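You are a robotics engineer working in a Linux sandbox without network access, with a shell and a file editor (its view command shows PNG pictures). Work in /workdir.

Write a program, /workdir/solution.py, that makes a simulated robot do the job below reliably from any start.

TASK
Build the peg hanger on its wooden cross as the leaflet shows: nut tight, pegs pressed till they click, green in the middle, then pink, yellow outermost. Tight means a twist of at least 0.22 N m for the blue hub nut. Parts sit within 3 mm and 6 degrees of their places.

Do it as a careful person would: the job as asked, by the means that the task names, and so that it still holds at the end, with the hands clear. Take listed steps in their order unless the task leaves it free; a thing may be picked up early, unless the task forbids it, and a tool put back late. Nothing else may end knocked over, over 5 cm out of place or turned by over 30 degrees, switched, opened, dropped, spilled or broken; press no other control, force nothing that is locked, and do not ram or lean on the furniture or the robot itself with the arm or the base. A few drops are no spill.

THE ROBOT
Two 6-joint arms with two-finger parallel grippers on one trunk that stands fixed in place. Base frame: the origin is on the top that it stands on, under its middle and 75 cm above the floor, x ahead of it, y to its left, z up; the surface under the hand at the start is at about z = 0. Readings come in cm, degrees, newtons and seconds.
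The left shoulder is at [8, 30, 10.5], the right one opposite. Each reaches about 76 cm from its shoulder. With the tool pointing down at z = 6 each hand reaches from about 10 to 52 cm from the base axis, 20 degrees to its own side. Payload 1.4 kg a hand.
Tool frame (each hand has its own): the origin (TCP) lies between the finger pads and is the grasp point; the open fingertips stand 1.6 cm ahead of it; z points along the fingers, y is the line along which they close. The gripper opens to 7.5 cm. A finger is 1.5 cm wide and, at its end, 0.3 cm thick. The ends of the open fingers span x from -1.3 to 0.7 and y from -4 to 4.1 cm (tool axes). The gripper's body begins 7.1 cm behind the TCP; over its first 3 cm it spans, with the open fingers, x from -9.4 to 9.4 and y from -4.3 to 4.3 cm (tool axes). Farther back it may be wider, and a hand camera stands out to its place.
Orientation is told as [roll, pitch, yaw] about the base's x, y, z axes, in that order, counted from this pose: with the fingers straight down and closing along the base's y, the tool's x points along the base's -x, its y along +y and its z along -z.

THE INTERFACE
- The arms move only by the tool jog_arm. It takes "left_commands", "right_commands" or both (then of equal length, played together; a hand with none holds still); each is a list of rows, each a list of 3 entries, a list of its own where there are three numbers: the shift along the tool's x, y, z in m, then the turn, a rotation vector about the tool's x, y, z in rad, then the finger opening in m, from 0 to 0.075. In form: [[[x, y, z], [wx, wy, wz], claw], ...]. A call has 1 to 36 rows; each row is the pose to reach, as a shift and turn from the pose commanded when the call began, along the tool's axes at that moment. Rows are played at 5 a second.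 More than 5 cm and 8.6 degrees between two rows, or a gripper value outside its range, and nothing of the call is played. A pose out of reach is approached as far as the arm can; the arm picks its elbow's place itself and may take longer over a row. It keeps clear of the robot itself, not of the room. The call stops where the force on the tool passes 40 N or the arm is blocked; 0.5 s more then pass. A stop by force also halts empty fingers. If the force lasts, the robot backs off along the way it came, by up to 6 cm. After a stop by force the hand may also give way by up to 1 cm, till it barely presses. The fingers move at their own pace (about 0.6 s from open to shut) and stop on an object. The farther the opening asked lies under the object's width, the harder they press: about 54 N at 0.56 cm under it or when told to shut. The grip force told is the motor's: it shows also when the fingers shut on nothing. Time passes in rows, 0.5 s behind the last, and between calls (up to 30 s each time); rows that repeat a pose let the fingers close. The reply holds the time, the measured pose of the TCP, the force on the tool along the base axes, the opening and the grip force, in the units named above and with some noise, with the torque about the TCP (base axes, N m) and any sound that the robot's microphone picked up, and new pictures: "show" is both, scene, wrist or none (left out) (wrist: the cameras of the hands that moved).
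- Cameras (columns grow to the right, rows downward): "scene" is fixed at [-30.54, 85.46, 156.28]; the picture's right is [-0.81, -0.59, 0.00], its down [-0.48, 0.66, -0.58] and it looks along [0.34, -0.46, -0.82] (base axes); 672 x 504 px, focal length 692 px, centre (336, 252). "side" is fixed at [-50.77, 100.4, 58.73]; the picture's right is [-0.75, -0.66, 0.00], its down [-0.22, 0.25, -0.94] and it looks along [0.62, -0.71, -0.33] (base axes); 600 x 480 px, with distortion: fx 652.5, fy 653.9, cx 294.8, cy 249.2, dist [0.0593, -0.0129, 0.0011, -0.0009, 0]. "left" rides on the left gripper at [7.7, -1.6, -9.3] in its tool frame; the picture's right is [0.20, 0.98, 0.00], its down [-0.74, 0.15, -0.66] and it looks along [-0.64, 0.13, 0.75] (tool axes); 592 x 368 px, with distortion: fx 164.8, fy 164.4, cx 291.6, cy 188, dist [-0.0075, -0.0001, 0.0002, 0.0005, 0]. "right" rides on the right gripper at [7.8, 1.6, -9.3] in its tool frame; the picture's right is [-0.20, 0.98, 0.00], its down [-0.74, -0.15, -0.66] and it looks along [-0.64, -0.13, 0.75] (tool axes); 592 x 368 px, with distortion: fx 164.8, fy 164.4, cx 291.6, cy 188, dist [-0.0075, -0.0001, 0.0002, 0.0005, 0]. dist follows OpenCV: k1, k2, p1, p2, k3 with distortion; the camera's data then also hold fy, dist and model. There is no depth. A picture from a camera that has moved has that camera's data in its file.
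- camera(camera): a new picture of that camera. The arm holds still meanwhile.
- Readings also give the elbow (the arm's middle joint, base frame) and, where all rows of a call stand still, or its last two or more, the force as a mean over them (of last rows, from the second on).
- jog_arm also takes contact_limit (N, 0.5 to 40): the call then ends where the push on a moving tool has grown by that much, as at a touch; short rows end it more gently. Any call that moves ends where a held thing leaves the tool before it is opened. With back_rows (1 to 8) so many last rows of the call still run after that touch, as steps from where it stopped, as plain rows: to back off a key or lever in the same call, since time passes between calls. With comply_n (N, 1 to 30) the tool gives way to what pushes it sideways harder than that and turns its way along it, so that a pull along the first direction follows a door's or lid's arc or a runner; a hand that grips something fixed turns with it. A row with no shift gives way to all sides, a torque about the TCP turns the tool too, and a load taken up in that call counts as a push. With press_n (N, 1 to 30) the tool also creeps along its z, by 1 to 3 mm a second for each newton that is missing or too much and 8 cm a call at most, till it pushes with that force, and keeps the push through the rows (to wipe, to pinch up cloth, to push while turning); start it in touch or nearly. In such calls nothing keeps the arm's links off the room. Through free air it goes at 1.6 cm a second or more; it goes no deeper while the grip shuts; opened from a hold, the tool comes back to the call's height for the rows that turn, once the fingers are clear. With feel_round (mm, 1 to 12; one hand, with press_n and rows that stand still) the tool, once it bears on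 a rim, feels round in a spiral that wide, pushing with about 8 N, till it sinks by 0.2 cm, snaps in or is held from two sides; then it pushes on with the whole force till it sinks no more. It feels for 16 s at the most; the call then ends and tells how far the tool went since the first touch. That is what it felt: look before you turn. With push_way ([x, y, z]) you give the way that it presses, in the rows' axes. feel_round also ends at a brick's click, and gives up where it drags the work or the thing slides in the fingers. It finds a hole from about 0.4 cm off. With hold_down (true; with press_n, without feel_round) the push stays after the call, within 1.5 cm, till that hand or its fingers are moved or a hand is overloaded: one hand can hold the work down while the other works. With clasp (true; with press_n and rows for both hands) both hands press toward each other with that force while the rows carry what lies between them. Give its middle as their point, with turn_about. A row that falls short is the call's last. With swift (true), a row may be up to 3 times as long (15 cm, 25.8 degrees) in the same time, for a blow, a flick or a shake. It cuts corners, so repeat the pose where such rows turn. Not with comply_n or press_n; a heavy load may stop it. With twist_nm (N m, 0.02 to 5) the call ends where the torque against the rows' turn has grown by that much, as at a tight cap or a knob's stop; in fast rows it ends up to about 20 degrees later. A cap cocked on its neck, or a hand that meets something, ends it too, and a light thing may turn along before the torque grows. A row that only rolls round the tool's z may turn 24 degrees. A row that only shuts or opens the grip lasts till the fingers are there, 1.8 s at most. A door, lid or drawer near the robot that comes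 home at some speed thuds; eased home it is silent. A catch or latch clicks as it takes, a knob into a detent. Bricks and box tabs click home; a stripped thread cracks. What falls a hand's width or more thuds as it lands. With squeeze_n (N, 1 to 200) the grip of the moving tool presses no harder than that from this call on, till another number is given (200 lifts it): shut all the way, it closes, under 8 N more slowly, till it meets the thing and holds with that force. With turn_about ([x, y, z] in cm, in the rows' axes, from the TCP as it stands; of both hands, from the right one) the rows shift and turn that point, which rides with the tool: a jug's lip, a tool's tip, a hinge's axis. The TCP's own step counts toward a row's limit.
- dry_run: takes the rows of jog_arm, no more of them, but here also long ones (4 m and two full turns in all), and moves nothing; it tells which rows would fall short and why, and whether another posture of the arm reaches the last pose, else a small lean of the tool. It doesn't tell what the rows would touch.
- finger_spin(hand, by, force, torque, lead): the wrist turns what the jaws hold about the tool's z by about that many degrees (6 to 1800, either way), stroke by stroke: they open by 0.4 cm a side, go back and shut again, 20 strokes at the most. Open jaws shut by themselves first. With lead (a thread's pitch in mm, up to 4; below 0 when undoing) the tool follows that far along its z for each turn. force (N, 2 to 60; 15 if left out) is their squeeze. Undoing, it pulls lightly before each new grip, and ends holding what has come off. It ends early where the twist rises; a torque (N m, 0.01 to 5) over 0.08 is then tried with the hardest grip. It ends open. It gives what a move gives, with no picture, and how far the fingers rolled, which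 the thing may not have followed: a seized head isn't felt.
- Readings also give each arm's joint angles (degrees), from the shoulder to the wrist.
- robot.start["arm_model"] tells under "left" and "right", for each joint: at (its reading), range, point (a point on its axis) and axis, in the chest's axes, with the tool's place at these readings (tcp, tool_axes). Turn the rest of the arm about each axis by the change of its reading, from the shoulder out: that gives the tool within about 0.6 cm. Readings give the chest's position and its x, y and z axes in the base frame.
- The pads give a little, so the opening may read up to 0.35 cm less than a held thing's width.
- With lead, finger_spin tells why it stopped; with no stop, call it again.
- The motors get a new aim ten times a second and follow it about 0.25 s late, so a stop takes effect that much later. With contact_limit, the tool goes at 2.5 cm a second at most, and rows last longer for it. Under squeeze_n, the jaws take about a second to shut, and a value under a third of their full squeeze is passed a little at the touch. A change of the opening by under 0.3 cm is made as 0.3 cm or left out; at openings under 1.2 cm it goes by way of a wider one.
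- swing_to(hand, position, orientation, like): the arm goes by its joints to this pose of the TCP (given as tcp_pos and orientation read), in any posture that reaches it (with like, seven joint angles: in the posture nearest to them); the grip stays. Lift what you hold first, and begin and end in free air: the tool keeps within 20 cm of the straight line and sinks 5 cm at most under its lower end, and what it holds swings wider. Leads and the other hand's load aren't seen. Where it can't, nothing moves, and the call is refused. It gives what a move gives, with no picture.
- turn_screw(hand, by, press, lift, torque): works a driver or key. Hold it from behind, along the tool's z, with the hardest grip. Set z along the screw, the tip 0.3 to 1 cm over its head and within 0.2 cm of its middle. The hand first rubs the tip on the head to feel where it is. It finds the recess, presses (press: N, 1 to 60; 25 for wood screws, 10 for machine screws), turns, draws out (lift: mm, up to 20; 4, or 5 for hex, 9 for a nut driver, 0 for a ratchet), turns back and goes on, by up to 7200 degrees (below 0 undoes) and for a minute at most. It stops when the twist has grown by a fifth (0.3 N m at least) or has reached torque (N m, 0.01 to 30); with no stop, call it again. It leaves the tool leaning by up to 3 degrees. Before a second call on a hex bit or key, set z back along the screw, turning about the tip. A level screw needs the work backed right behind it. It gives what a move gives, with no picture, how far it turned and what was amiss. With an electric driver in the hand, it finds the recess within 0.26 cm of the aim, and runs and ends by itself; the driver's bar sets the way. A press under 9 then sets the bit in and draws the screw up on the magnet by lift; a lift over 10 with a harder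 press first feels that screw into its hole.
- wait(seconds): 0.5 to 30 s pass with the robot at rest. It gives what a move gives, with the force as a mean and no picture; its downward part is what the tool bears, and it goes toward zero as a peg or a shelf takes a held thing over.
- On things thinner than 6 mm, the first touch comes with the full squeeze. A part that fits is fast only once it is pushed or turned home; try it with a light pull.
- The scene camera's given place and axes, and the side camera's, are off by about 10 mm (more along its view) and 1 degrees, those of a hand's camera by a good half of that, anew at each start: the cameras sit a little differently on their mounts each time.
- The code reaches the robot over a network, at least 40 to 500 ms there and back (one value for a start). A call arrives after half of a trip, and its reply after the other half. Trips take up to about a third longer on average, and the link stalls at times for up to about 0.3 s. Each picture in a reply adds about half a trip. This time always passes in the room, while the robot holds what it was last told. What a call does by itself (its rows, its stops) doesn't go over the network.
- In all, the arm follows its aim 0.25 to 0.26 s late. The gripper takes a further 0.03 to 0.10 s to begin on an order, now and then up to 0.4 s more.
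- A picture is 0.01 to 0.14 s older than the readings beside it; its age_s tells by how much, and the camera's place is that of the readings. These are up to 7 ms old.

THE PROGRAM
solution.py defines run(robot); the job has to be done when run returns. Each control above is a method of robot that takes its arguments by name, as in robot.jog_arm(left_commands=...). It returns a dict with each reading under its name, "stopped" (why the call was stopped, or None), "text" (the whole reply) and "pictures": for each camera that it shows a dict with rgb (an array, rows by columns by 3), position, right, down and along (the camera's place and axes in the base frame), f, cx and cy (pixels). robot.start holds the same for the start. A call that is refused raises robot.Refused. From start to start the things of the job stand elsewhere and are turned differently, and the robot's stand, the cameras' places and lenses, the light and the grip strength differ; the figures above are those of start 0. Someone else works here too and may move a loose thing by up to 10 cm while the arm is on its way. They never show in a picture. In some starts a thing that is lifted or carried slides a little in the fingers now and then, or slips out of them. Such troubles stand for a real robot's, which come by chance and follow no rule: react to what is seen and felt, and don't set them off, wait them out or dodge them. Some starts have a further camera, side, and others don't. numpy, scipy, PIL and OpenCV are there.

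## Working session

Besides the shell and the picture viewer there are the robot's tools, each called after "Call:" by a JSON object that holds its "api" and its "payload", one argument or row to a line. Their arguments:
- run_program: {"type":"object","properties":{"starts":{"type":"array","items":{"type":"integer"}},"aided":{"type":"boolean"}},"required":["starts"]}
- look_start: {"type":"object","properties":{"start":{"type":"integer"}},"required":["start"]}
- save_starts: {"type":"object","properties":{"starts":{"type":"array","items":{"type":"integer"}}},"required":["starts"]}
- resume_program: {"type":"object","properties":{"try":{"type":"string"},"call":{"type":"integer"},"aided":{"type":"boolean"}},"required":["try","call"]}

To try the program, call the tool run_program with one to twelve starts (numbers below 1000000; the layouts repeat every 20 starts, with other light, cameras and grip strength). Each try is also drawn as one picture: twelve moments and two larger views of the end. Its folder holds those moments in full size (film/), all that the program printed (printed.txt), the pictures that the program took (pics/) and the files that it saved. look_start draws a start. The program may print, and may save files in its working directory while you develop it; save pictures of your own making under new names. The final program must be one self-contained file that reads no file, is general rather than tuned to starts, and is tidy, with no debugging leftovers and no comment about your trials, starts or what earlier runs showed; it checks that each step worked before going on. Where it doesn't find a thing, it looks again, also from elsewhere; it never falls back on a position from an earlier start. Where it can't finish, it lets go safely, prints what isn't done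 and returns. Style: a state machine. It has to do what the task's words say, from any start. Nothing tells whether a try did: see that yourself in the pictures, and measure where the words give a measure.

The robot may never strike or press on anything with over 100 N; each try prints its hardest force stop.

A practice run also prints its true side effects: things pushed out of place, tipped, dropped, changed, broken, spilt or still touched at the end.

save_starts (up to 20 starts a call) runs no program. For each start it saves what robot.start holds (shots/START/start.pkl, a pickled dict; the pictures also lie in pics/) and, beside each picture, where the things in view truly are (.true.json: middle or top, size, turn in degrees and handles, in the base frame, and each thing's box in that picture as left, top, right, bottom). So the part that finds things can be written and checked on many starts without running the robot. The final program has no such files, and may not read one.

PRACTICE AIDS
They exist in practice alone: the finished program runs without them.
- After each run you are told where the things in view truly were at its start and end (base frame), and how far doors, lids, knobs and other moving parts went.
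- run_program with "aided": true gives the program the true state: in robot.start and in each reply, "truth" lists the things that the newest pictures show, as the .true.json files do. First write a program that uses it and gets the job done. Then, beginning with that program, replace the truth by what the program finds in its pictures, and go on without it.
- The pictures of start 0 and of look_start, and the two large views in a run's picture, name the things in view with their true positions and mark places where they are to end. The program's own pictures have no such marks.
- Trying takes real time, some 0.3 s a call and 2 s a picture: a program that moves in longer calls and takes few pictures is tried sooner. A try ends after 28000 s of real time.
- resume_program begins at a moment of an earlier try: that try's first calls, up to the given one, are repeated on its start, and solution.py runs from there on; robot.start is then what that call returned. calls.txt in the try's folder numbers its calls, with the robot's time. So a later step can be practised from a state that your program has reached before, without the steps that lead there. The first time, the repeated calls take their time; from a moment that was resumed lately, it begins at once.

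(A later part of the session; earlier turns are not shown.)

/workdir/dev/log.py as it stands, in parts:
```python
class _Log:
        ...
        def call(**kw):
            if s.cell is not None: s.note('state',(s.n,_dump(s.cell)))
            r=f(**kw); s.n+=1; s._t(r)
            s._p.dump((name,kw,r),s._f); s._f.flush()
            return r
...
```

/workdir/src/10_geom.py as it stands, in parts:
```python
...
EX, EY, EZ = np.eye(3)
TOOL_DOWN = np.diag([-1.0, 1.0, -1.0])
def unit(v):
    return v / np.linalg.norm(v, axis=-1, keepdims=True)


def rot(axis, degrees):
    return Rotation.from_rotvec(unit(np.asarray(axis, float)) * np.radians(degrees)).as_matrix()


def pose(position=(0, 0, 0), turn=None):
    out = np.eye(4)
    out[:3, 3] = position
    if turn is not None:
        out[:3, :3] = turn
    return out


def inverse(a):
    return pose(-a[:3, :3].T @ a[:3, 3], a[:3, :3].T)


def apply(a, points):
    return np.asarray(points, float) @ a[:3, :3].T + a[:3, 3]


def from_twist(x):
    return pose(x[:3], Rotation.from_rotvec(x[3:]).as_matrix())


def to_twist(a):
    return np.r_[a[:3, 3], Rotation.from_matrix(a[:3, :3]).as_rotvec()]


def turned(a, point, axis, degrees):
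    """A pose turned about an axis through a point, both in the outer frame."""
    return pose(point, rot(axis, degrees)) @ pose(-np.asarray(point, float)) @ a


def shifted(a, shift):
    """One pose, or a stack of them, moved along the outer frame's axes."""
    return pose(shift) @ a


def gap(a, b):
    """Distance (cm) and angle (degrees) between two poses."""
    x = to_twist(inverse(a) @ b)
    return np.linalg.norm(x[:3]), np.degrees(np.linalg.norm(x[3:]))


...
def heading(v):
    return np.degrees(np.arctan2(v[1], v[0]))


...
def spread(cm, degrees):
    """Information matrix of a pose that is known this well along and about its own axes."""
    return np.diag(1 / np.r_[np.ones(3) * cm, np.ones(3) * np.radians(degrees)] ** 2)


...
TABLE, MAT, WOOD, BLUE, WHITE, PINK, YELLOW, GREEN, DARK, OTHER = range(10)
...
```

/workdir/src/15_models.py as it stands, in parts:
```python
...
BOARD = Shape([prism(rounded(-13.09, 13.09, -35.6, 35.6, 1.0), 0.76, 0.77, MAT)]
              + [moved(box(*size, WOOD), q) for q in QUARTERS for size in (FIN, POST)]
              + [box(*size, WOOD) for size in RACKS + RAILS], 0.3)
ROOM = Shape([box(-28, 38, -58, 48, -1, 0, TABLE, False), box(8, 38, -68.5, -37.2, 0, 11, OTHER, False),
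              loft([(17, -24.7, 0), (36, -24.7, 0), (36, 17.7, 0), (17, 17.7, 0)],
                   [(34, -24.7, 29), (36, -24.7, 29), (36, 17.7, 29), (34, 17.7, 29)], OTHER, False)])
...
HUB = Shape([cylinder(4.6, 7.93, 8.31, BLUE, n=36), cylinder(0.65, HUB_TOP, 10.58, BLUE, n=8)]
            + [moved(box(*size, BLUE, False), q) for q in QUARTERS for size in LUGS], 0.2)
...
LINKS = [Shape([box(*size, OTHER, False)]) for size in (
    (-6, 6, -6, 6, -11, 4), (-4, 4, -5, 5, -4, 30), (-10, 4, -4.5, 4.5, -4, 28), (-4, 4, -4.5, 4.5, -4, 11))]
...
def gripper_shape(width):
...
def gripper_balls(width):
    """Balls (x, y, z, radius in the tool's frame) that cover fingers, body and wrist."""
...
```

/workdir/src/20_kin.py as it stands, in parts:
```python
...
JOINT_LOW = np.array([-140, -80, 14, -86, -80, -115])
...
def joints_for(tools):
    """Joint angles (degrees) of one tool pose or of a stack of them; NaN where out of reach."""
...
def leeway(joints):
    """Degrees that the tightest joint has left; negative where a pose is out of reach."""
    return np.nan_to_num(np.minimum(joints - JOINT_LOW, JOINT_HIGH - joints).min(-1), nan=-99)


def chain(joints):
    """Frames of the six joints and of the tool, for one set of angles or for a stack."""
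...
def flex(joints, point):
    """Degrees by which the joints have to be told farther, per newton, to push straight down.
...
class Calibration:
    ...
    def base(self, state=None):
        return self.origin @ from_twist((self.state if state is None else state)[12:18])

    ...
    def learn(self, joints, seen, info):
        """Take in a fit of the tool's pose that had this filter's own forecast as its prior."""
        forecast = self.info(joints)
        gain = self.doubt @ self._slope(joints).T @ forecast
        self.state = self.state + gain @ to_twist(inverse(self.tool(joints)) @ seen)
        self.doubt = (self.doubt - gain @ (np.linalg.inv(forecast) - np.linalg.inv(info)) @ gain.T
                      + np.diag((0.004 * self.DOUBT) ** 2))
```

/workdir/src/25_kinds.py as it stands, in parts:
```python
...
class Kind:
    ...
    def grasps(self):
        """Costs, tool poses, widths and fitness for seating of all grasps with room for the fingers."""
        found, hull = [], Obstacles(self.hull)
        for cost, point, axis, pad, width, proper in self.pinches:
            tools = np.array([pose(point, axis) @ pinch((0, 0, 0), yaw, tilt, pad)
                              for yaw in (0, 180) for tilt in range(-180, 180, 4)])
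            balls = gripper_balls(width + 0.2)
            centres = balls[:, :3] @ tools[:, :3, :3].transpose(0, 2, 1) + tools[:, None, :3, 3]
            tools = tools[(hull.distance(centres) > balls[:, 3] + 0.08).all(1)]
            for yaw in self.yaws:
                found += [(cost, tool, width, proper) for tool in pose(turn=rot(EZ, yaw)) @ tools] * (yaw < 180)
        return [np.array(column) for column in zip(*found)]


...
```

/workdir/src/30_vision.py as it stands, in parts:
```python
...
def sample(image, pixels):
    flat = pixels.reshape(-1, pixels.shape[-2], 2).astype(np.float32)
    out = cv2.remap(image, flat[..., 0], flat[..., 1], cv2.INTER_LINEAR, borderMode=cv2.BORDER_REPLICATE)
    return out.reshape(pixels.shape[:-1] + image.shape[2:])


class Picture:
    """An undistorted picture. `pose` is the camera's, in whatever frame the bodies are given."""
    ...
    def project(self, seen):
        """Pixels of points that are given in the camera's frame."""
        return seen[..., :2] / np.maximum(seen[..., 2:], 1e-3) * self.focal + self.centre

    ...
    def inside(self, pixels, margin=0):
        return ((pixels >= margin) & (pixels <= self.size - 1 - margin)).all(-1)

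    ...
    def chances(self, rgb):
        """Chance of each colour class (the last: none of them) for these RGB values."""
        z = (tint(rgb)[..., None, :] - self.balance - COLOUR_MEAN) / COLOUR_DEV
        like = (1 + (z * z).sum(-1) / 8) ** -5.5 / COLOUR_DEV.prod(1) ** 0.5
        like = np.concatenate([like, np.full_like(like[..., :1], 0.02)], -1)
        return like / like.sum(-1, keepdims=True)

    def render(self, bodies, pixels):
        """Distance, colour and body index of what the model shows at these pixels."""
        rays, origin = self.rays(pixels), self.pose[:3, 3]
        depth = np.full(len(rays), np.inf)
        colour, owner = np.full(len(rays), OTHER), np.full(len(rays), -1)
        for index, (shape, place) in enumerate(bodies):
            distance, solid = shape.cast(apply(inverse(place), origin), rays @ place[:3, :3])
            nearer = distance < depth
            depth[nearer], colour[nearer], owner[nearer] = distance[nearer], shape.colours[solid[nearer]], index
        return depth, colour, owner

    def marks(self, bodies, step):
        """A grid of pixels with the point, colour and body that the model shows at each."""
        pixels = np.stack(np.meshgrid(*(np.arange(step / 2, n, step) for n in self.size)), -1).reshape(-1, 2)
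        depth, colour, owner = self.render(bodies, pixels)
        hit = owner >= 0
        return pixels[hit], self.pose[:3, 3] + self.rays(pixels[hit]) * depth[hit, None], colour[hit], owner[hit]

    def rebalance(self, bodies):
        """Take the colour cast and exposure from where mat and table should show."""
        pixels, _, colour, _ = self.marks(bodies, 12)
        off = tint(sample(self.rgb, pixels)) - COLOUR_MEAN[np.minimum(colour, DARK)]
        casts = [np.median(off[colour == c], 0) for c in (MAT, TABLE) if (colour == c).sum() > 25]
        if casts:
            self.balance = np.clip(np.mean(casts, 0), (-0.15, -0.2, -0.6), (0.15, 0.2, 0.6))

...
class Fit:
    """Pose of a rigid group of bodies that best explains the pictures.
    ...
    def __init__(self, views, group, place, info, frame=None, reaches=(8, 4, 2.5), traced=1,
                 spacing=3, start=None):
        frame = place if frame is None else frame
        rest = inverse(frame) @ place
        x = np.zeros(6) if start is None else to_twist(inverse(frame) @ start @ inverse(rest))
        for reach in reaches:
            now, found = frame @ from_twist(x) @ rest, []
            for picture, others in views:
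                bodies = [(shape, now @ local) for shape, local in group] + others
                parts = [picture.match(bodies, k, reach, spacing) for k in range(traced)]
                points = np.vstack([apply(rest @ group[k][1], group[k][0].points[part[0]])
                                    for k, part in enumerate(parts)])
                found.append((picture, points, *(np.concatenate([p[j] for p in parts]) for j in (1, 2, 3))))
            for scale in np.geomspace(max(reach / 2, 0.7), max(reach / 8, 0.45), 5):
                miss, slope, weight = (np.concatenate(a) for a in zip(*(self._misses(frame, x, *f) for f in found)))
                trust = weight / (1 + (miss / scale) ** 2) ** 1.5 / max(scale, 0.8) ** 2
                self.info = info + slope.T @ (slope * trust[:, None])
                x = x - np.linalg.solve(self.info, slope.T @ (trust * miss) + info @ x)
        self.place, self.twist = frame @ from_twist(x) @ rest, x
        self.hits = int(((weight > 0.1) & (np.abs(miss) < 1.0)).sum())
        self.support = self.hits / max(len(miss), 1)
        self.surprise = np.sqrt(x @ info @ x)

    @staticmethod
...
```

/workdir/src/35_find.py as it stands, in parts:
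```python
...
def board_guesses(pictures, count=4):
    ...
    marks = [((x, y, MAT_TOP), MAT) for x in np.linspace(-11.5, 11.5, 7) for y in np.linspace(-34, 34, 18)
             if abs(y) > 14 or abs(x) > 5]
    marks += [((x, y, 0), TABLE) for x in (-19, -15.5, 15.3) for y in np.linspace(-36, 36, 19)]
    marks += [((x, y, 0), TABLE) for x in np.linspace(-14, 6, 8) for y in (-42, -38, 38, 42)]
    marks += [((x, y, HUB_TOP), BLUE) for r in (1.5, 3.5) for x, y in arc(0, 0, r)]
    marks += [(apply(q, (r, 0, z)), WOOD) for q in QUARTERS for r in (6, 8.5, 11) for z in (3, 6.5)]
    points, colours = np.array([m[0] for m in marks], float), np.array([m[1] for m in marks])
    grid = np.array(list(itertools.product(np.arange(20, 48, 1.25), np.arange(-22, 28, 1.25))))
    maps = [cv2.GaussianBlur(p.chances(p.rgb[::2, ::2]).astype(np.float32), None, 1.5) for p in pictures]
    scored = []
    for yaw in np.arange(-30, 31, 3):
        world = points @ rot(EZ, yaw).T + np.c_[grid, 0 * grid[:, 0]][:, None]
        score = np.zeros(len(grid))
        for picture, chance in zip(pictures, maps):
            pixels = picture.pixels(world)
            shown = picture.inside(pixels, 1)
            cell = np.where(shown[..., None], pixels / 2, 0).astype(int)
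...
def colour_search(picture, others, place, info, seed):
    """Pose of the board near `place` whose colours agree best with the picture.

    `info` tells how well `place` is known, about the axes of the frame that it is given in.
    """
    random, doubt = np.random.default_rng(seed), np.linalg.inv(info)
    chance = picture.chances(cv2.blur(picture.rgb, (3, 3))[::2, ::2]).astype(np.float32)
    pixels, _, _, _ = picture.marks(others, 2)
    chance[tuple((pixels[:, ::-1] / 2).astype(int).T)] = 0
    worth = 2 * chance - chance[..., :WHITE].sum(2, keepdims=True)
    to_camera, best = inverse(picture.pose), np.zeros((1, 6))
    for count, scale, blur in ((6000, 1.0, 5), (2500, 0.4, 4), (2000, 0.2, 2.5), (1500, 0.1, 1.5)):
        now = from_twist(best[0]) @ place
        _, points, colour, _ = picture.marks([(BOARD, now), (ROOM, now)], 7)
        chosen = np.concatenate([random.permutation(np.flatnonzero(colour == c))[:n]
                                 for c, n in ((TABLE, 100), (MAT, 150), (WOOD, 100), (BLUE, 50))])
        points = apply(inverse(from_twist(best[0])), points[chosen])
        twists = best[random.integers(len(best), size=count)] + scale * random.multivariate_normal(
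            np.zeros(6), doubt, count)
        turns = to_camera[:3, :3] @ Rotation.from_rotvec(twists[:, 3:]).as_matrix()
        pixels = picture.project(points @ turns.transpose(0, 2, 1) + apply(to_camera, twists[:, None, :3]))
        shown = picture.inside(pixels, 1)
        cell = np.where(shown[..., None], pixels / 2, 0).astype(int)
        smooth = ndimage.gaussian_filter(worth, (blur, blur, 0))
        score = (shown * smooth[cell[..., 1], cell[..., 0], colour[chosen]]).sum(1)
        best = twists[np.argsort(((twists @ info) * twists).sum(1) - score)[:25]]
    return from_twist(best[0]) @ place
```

```bash
cd /workdir && python - <<'E'
s=open('src/25_kinds.py').read()
s=s.replace('''            for yaw in self.yaws:
                found += [(cost, tool, width, proper) for tool in pose(turn=rot(EZ, yaw)) @ tools] * (yaw < 180)
''','''            found += [(cost, tool, width, proper) for yaw in self.yaws if yaw < 180
                      for tool in pose(turn=rot(EZ, yaw)) @ tools]
''')
open('src/25_kinds.py','w').write(s)
s=open('src/30_vision.py').read()
s=s.replace('''    def render(self, bodies, pixels):''','''    def chance_map(self, step=1):
        """The same for every `step`-th pixel of the slightly smoothed picture."""
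        rgb = cv2.GaussianBlur(self.rgb, None, 0.4 + 0.3 * step)[::step, ::step]
        return np.concatenate([self.chances(rows).astype(np.float32) for rows in np.array_split(rgb, 16)])

    def render(self, bodies, pixels):''')
s=s.replace('''        self.support = self.hits / max(len(miss), 1)
''','''        self.support = self.hits / max(len(miss), 1)
        self.score = ((weight > 0.1) * np.exp(-(miss / 0.5) ** 2) - 0.3).sum()
''')
open('src/30_vision.py','w').write(s)
s=open('src/35_find.py').read()
s=s.replace("cv2.GaussianBlur(p.chances(p.rgb[::2, ::2]).astype(np.float32), None, 1.5)","cv2.GaussianBlur(p.chance_map(2), None, 1.5)")
s=s.replace("chance = picture.chances(cv2.blur(picture.rgb, (3, 3))[::2, ::2]).astype(np.float32)","chance = picture.chance_map(2)")
s=s.replace("picture.marks([(BOARD, now), (ROOM, now)], 7)","picture.marks([(BOARD, now), (HUB, now), (ROOM, now)], 7)")
s+='''

class Evidence:
    """Where one picture shows a colour that the known bodies don't account for."""
    STEP = 3

    def __init__(self, picture, bodies, colour):
        self.picture = picture
        grid = np.stack(np.meshgrid(*(np.arange(0.0, n, self.STEP) for n in picture.size)), -1)
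        depth, shown, _ = (a.reshape(grid.shape[:2]) for a in picture.render(bodies, grid.reshape(-1, 2)))
        self.depth = ndimage.median_filter(depth, 3)
        chance = picture.chance_map()
        self.worth = chance[..., colour] + chance[..., BLUE:DARK].sum(2) - 1
        rows, columns = (np.round(np.arange(n) / self.STEP).astype(int).clip(0, m - 1)
                         for n, m in zip(self.worth.shape, shown.shape))
        taken = ndimage.binary_dilation(np.isin(shown, (colour, DARK, OTHER)))[rows][:, columns]
        self.worth[taken] = np.minimum(self.worth[taken], 0)
        self.ground = self.depth[rows][:, columns]

    def seeds(self):
        """Rays that show the colour, and where they end on the known bodies."""
        rows, columns = np.nonzero(ndimage.binary_opening(self.worth > 0.5, np.ones((2, 2))) & (self.ground < 75))
        rays = self.picture.rays(np.c_[columns, rows])
        ends = self.picture.pose[:3, 3] + rays * self.ground[rows, columns, None]
        return rays[rays[:, 2] < -0.2], ends[rays[:, 2] < -0.2]

    def vote(self, points, worth):
        """The worth at each of these points; nothing where it is hidden or out of the picture."""
        pixels = self.picture.pixels(points)
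        shown = self.picture.inside(pixels, 2)
        pixels[~shown] = 0
        cell = np.round(pixels).astype(int)
        shown &= np.linalg.norm(points - self.picture.pose[:3, 3], axis=-1) < self.ground[cell[..., 1], cell[..., 0]] + 0.3
        return shown * sample(worth, pixels)

    def strike(self, points, radius):
        """Forget what shows within `radius` cm of these points."""
        mask = np.zeros(self.worth.shape, np.uint8)
        for x, y, z in apply(inverse(self.picture.pose), points):
            if z > 3:
                centre = self.picture.project(np.array([x, y, z]))
                cv2.circle(mask, np.round(centre).astype(int).tolist(), int(radius * self.picture.focal[0] / z + 1.5), 1, -1)
        self.worth[mask > 0] = np.minimum(self.worth[mask > 0], 0)


def part_guess(kind, evidence, random):
    """The pose of a part of this kind that covers the most of the colour left; None without any."""
    rays, ends = (np.vstack(a) for a in zip(*(e.seeds() for e in evidence)))
    if len(rays) < 20:
        return None
    core, rests, count = np.array(kind.core, float), np.array(kind.rests), 5000
    tilts = random.normal(size=(count, 3)) * random.choice((0.03, 0.15, 1.0), (count, 1)) * (1, 1, 0)
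    turns = (Rotation.from_rotvec(tilts) * Rotation.from_rotvec(random.uniform(-np.pi, np.pi, (count, 1)) * EZ)
             ).as_matrix() @ rests[random.integers(-2, len(rests), count).clip(0)]
    spokes, seeds = core @ turns.transpose(0, 2, 1), random.integers(len(rays), size=count)
    anchors = spokes[np.arange(count), random.integers(len(core), size=count)]
    heights = anchors[:, 2] - spokes[:, :, 2].min(1) + random.uniform(0.3, 1.6, count)
    middles = ends[seeds] + rays[seeds] * (heights / rays[seeds, 2])[:, None] - anchors + spokes.mean(1)
    for blur, scatter in ((2.5, 0.7), (1.8, 0.4), (1.2, 0.25), (0.8, 0.12), (0.8, 0)):
        points = (core - core.mean(0)) @ turns.transpose(0, 2, 1) + middles[:, None]
        score = sum(e.vote(points, cv2.GaussianBlur(e.worth, None, blur)).mean(1) for e in evidence)
        score += 0.3 * (turns[:, 2] @ rests[:, 2].T).max(1)
        order = np.argsort(-score)
        best = order[np.linalg.norm(middles[order] - middles[order[0]], axis=1) < 4][:25]
        chosen = np.r_[best, random.choice(best, 700)]
        noise = random.normal(size=(len(chosen), 6)) * scatter * (np.arange(len(chosen)) >= len(best))[:, None]
        middles, turns = middles[chosen] + noise[:, :3], Rotation.from_rotvec(noise[:, 3:] / 4).as_matrix() @ turns[chosen]
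    return pose(middles[0], turns[0]) @ pose(-core.mean(0))


def fit_part(kind, pictures, bodies, place, info, frame=None, reaches=(8, 4, 2.5), start=None):
    """Fit one part, among other bodies, to pictures that are posed in the board's frame."""
    return Fit([(picture, bodies + picture.hands) for picture in pictures], [(kind.shape, pose())],
               place, info, frame, reaches, spacing=2, start=start)


def best_likeness(kind, pictures, bodies, place):
    """The best fit among the poses in which a part looks much as it does at `place`."""
    middle, rests = pose(np.mean(kind.core, 0)), np.array(kind.rests)

    def fit(start, reaches):
        return fit_part(kind, pictures, bodies, start, spread(0.5, 6), start @ middle, reaches)

    def merit(f):
        return f.score + 10 * (f.place[2, :3] @ rests[:, 2].T).max() + 3 * f.place[2, 2]

    fits = sorted((fit(place @ like, (5, 2.5)) for like in kind.likes), key=merit)
    return max((fit(f.place, (3, 2)) for f in fits[-3:]), key=merit)


def find_parts(kind, count, pictures, bodies):
    """Poses of up to `count` parts of this kind that the pictures show besides the known bodies."""
    evidence = [Evidence(picture, bodies + picture.hands, kind.colour) for picture in pictures]
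    random, found = np.random.default_rng(len(bodies)), []
    for _ in range(count + 4):
        guess = part_guess(kind, evidence, random) if len(found) < count else None
        if guess is None:
            break
        fit = best_likeness(kind, pictures, bodies + [(kind.shape, place) for place in found], guess)
        core = apply(fit.place, kind.core)[None]
        votes = sorted(e.vote(core, e.worth).mean() for e in evidence)
        real = fit.support > 0.55 and fit.hits > 30 and votes[-2] > 0.2
        if real:
            found.append(fit.place)
        for e in evidence:
            e.strike(apply(fit.place if real else guess, kind.core), 1.0 if real else 0.5)
    return found
'''
open('src/35_find.py','w').write(s)
E
cat > src/40_hand.py <<'E'
# ---------------------------------------------------------------------------
# One arm with its gripper and camera
# ---------------------------------------------------------------------------
LINK_BALLS, OPEN, SHUT = 12, 7.5, 0.0


class Trouble(Exception):
    """A step went wrong; the state machine decides how to go on."""


class Hand:
    def __init__(self, cell, side):
        self.cell, self.side = cell, side
        start = cell.readings
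        chest = pose(start['chest position'], np.array(start['chest axes']).T)
        self.shoulder = chest @ pose((*start['arm_model'][side]['point'][0][:2], 0))
        self.mount = inverse(self.read()) @ Picture(start['pictures'][side]).told
        self.mount_info, self.balance = spread(0.6, 0.6), np.zeros(3)
        self.calibration, self.bias = None, np.eye(4)
        self.opening, self.shot = OPEN, start['pictures'][side]
        self.part, self.grip = None, None

    # --- where it is -------------------------------------------------------
    def reading(self, name):
        return self.cell.readings[f'{self.side}_{name}']

    def read(self):
        turn = Rotation.from_euler('xyz', self.reading('orientation'), degrees=True).as_matrix()
        return pose(self.reading('tcp_pos'), turn @ TOOL_DOWN)

    def joints(self):
        return joints_for(inverse(self.shoulder) @ self.read())

    def tool(self):
        return self.calibration.tool(self.joints()) @ self.bias

    def joints_at(self, tools):
        return self.calibration.joints(tools @ inverse(self.bias))

    def held(self):
        return self.tool() @ self.grip

    def gripper(self):
        return gripper_shape(round(self.reading('width'), 2))

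    def bodies(self):
        """Gripper and links as they show in pictures."""
        return [(self.gripper(), self.tool())] + list(zip(LINKS, self.calibration.frames(self.joints())))

    def load(self, tool):
        return [(self.part.kind.shape, tool @ self.grip)] if self.part else []

    def balls(self, joints, width, loaded=False):
        """Centres (poses by balls by 3) and radii of the balls that cover hand, camera and links."""
        frames, camera = self.calibration.frames(joints), apply(self.mount, (0, 0, -1.2))
        balls = [gripper_balls(round(width, 1)), [(*camera, 1.7), (*(camera * (0.6, 0.6, 1.12)), 1.3)]]
        if loaded and self.part:
            own = np.array(self.part.kind.balls, float)
            balls.append(np.c_[apply(self.grip, own[:, :3]), own[:, 3]])
        balls, at = np.vstack(balls), [f[:, None, :3, 3] for f in frames]
        links = [at[k] + (at[k + 1] - at[k]) * s for k in (1, 2, 3) for s in (0.1, 0.4, 0.7, 1)]
        centres = np.concatenate([balls[:, :3] @ frames[6][:, :3, :3].transpose(0, 2, 1) + at[6]] + links, 1)
        return centres, np.r_[balls[:, 3], np.full(LINK_BALLS, 4.8)]

    def free(self, joints, obstacles, width, loaded=False):
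        """Free space (cm) around each ball at each of these joint readings, and the balls."""
        centres, radii = self.balls(joints, width, loaded)
        free = obstacles.distance(centres)
        foot = self.calibration.base()[:3, 3] - np.outer((0, 4, 8), EZ)
        own = np.concatenate([centres[:, -LINK_BALLS:-LINK_BALLS + 4], np.tile(foot, (len(joints), 1, 1))], 1)
        near = np.linalg.norm(centres[:, :-LINK_BALLS, None] - own[:, None], axis=3).min(2) - 5.2
        free[:, :-LINK_BALLS] = np.minimum(free[:, :-LINK_BALLS], near)
        return free - radii, centres, radii

    def clearance(self, joints, obstacles, width, other_joints=None):
        """Least free space at each of these joint readings, with its load and the other arm."""
        free, centres, radii = self.free(joints, obstacles, width, True)
        least, other = free.min(1), self.cell.other(self)
        theirs, sizes = other.balls(other.joints()[None] if other_joints is None else other_joints,
                                    other.reading('width'), True)
        mine, big = (radii > 1) | (np.arange(len(radii)) % 6 == 0), (sizes > 1) | (np.arange(len(sizes)) % 6 == 0)
        for there in theirs:
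            apart = np.linalg.norm(centres[:, mine, None] - there[big], axis=3) - radii[mine, None] - sizes[big]
            least = np.minimum(least, apart.min((1, 2)) - 2.5)
        return least

    def spare(self, joints, obstacles, width):
        """Least free space of a working hand; its finger tips may come much nearer than the rest."""
        free, _, radii = self.free(joints, obstacles, width)
        return (free * np.where(radii < 0.2, 6, np.where(radii < 1.2, 2, 1))).min(1)

    def raised(self, tool, rise):
        """The pose `rise` above a pose, leaning outward by as little as the arm's reach asks for."""
        tips = apply(tool, (0, 0, 1.2))
        axis = np.cross(tips - self.calibration.base()[:3, 3], EZ)
        tools = shifted(np.array([turned(tool, tips, axis, lean) for lean in range(0, 31, 2)]), rise * EZ)
        return tools[np.minimum(leeway(self.joints_at(tools)), 1).argmax()]

    # --- seeing ------------------------------------------------------------
    def picture(self):
        """The newest picture of its camera, posed in the tool's frame."""
        if self.shot is None:
            self.jog([np.zeros(6)], [self])
        picture = Picture(self.shot, self.balance)
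        picture.pose = self.mount
        return picture

    def find_mount(self):
        """Correct the camera's place on the hand by the outline of the fingers."""
        picture, fits = self.picture(), []
        for shift in ((0, 0, 0), (0.8, 0, 0), (-0.8, 0, 0), (0, 0.8, 0), (0, -0.8, 0)):
            fits.append(Fit([(picture, [])], [(self.gripper(), pose())], pose(), self.mount_info, self.mount,
                            (20, 12, 6, 3, 2), start=pose(shift)))
            if fits[-1].support > 0.85:
                break
        fit = max(fits, key=lambda f: f.support)
        if fit.support > 0.6:
            self.mount, self.mount_info = inverse(fit.place) @ self.mount, fit.info
        return fit.support > 0.6

    def look(self, lost=False):
        """Take a picture, locate the tool by the board in it, and pose it in the board's frame."""
        picture, joints, other = self.picture(), self.joints(), self.cell.other(self)
        forecast, info = inverse(self.calibration.tool(joints)), self.calibration.info(joints)
        own = [(self.gripper(), pose())] + self.load(pose())
        group = self.cell.bodies() + other.bodies() + other.load(other.tool())
        fit, start = None, forecast
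        for attempt in range(3 if lost else 2):
            if lost:
                start = colour_search(picture, own, forecast, info / 1.5, attempt)
            picture.rebalance(own + [(shape, start @ place) for shape, place in group])
            reaches = (16, 10, 6, 3, 2) if lost or attempt else (7, 3.5, 2)
            new = Fit([(picture, own)], group, forecast, info, pose(), reaches, start=start)
            fit = new if fit is None or new.hits > fit.hits else fit
            if fit.support > 0.7:
                break
        picture.located = fit.support > (0.7 if lost else 0.5) and fit.hits > (200 if lost else 40)
        if picture.located:
            self.calibration.learn(joints, inverse(fit.place), fit.info)
            self.bias = inverse(fit.place @ self.calibration.tool(joints))
            self.balance = picture.balance
        picture.pose, picture.hands, picture.fit = self.tool() @ self.mount, self.bodies() + other.bodies(), fit
        self.shot = None
        return picture

    # --- moving ------------------------------------------------------------
    def jog(self, twists, show=(), **options):
        """Play rows that count from the commanded pose; returns whether it got through them."""
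        def rows(hand):
            return [[(x[:3] / 100).tolist(), x[3:].tolist(), hand.opening / 100] for x in np.array(twists) * (hand is self)]

        commands = {f'{hand.side}_commands': rows(hand) for hand in (self, *show)}
        reply = self.cell.call('jog_arm', show='wrist' if show else 'none', **commands, **options)
        return not reply['stopped'] and 'out of reach' not in reply['text']

    def play(self, path, show=(), **options):
        """Run through these joint readings; returns whether the last of them was come to."""
        if np.isnan(path).any():
            raise Trouble(f'a pose is out of the {self.side} hand\'s reach')
        targets = list(self.shoulder @ chain(np.vstack([path] + [path[-1]] * bool(show)))[-1])
        while targets:
            back = inverse(self.read())
            twists = list(itertools.takewhile(lambda x: np.linalg.norm(x[3:]) < 2.6,
                                              (to_twist(back @ t) for t in targets[:36])))
            targets = targets[len(twists):]
            if not self.jog(twists, () if targets else show, **options):
                return False
        return True

    def glide(self, target, step=1.5, show=(), **options):
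        """Move straight to a true pose of the tool, `step` cm a row."""
        now = self.tool()
        length, turn = gap(now, target)
        count, twist = int(max(length / step, turn / 5)) + 1, to_twist(inverse(now) @ target)
        tools = np.array([now @ from_twist(twist * k / count) for k in range(1, count + 1)])
        if not self.play(self.joints_at(tools), show, **options) and self.cell.readings['stopped']:
            raise Trouble(f'the {self.side} hand was stopped: {self.cell.readings["stopped"]}')

    def fingers(self, opening, squeeze=200):
        self.opening = opening
        self.jog([np.zeros(6)], squeeze_n=squeeze)

    def push(self, point, forces, until=lambda: False):
        """Bear straight down at a point with each force in turn, then take the force off again."""
        joints = self.joints()
        give, borne = flex(joints, apply(inverse(self.tool()), point)), 0
        for force in [*forces, 0]:
            if force and until():
                continue
            ramp = np.linspace(borne, force, 2 + int(abs(force - borne) / 4))
            tools = chain(joints + np.outer(np.r_[ramp, force], give))[-1]
            self.jog([to_twist(inverse(tools[0]) @ tool) for tool in tools[1:]])
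            if self.cell.readings['stopped']:
                raise Trouble(f'the {self.side} hand was stopped: {self.cell.readings["stopped"]}')
            borne = force

    def route(self, goal):
        """Joint readings, a row apart, that lead to `goal` clear of everything."""
        start, obstacles = self.joints(), self.cell.obstacles()
        width, best = max(self.opening, self.reading('width')), None
        ends = self.clearance(np.array([start, goal]), obstacles, width)
        for lifts in sorted(itertools.product((0, 7, 14, 22, 32, 45), repeat=2), key=sum):
            stops = [start, start - lifts[0] * np.eye(6)[1], goal - lifts[1] * np.eye(6)[1], goal]
            path = np.vstack([np.linspace(a, b, 2 + int(np.abs((b - a) * (1, 1, 1, 0.6, 0.6, 0.3)).max() / 1.5))[1:]
                              for a, b in zip(stops, stops[1:])])
            if path[:, 1].min() < JOINT_LOW[1]:
                continue
            steps = np.diff(self.balls(np.vstack([start, path]), width, True)[0][:, :-LINK_BALLS], axis=0)
            way = np.linalg.norm(steps, axis=2).max(1).cumsum()
            need = np.minimum(np.minimum(ends[0] - 0.2 + 0.1 * way, ends[1] - 0.2 + 0.1 * (way[-1] - way)), 2.5)
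            free = self.clearance(path, obstacles, width)
            if best is None or (free - need).min() > best[0]:
                best = (free - need).min(), path, free
            if best[0] > -0.05:
                break
        margin, path, free = best
        if margin < -0.05 and free.min() < min(ends.min() - 0.6, 0.3):
            raise Trouble(f'the {self.side} hand finds no clear way')
        tools = chain(np.vstack([start, path]))[-1]
        steps = np.array([gap(a, b) for a, b in zip(tools, tools[1:])])
        rows = np.r_[0, np.maximum(steps[:, 0] / np.clip(1 + free, 1.2, 4.0), steps[:, 1] / 7).cumsum()]
        at = np.linspace(0, rows[-1], int(rows[-1]) + 2)[1:]
        return np.array([np.interp(at, rows, column) for column in np.vstack([start, path]).T]).T

    def travel(self, target, show=()):
        """Go to a true pose of the tool through free air."""
        self.bias = np.eye(4)
        goal = self.joints_at(target)
        if leeway(goal) < -0.9:
            raise Trouble(f'a pose is out of the {self.side} hand\'s reach')
        if not self.play(np.vstack([self.route(goal), goal]), show) and self.cell.readings['stopped']:
            raise Trouble(f'the {self.side} hand was stopped: {self.cell.readings["stopped"]}')

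    # --- places to look from -----------------------------------------------
    def free_poses(self, tools, room, other_joints=None):
        """Those of the poses, in their order, that it reaches with `room` cm to spare all round."""
        joints, obstacles = self.joints_at(tools), self.cell.obstacles()
        reached = np.flatnonzero(leeway(joints) > 4)
        for some in np.array_split(reached, 1 + len(reached) // 20) if len(reached) else ():
            yield from tools[some[self.clearance(joints[some], obstacles, self.opening, other_joints) > room]]

    def viewpoint(self, spot, distance, roll=0, room=2.5):
        """A free pose from which the camera sees `spot` past the finger tips; None if there is none."""
        out = unit((spot - self.calibration.base()[:3, 3]) * (1, 1, 0))
        choices = [(tilt / 10 + abs(turn - roll) / 20 + (d - distance) / 2,
                    pose(spot, rot(np.cross(out, EZ), tilt) @ rot(EZ, heading(out) - turn) @ TOOL_DOWN) @ pose((0, 0, -d)))
                   for tilt in range(0, 61, 6) for turn in range(-100, 101, 20) for d in distance + np.arange(0, 13, 3)]
        return next(self.free_poses(np.array([tool for _, tool in sorted(choices, key=lambda c: c[0])]), room), None)

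    @functools.cached_property
    def side_views(self):
        """Tool poses, about the origin, whose camera sees it from the side and beside the fingers."""
        tools = []
        for bearing, off, tilt in itertools.product(range(0, 360, 15), (45, -45), (0, 15, 30)):
            turn = rot(EZ, bearing + 180 + off) @ rot(EY, -tilt) @ TOOL_DOWN
            tools += [pose(np.outer(EX, 1)[:, 0] * 0 + distance * way - turn @ self.mount[:3, 3], turn)
                      for way in (rot(EZ, bearing) @ rot(EY, -rise) @ EX for rise in (10, 20, 32))
                      for distance in (20, 24, 28, 33, 40)]
        return np.array(tools)
E
sed -i 's/np.outer(EX, 1)\[:, 0\] \* 0 + //' src/40_hand.py
```

```text
(no output)
```

```bash
cd /workdir && python - <<'E'
import sys; sys.path.insert(0,'dev'); import lg
for name,kw,r in lg.load('runs/008_start0'):
    if r and 'snap' in r.get('text',''): print({k:v for k,v in r.items() if k not in('pictures','truth','text')}); print(r['text'][-300:]); break
for name,kw,r in lg.load('runs/008_start7'):
    if r and (r.get('stopped') or 'heard' in r.get('text','')): print(r['stopped'],[l for l in r['text'].split('\n') if not l.startswith(('left_','right_','chest','time'))])
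E
```

```text
{'stopped': None, 'time': 434.4, 'left_tcp_pos': [33.17, 29.59, 6.52], 'left_orientation': [-2.6, -1.3, -25.3], 'left_contact_force': [-0.9, 0.1, -0.4], 'left_mean force': [-0.35, 0.05, 0.03], 'left_torque': [0.02, 0.06, 0.0], 'left_width': 0.0, 'left_gripper_force': 20.9, 'left_joint angles': [2.7, 10.0, 0.0, 107.2, 62.6, 87.1, -22.7], 'left_elbow': [12.59, 29.71, 36.49], 'right_tcp_pos': [34.87, 3.38, 15.29], 'right_orientation': [0.3, -26.5, 88.7], 'right_contact_force': [1.4, 0.7, 5.4], 'right_mean force': [1.05, 0.17, 6.4], 'right_torque': [0.12, 0.07, 0.01], 'right_width': 1.22, 'right_gripper_force': 53.9, 'right_joint angles': [46.0, 28.0, 0.0, 63.7, 68.4, 72.2, -39.6], 'right_elbow': [15.99, -19.61, 33.8], "right joints allow a turn about the tool's z of": [160.0, -80.0], 'chest position': [0.01, -0.01, 10.51], 'chest axes': [[1.0, 0.0, 0.0001], [0.0, 1.0, 0.0], [-0.0001, 0.0, 1.0]], 'heard': 'snap'}
ripper_force: 53.9
right_joint angles: [46.0, 28.0, 0.0, 63.7, 68.4, 72.2, -39.6]
right_elbow: [15.99, -19.61, 33.8]
right joints allow a turn about the tool's z of: [160.0, -80.0]
chest position: [0.01, -0.01, 10.51]
chest axes: [[1.0, 0.0, 0.0001], [0.0, 1.0, 0.0], [-0.0001, 0.0, 1.0]]
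heard: snap
stopped in row 3 (left hand): the held thing left the tool; the commanded pose is now the measured one ["left joints allow a turn about the tool's z of: [180.0, -50.0]", 'stopped in row 3 (left hand): the held thing left the tool; the commanded pose is now the measured one']
stopped in row 1 (left hand): the held thing left the tool; the commanded pose is now the measured one ["left joints allow a turn about the tool's z of: [30.0, -40.0]", 'stopped in row 1 (left hand): the held thing left the tool; the commanded pose is now the measured one']
```

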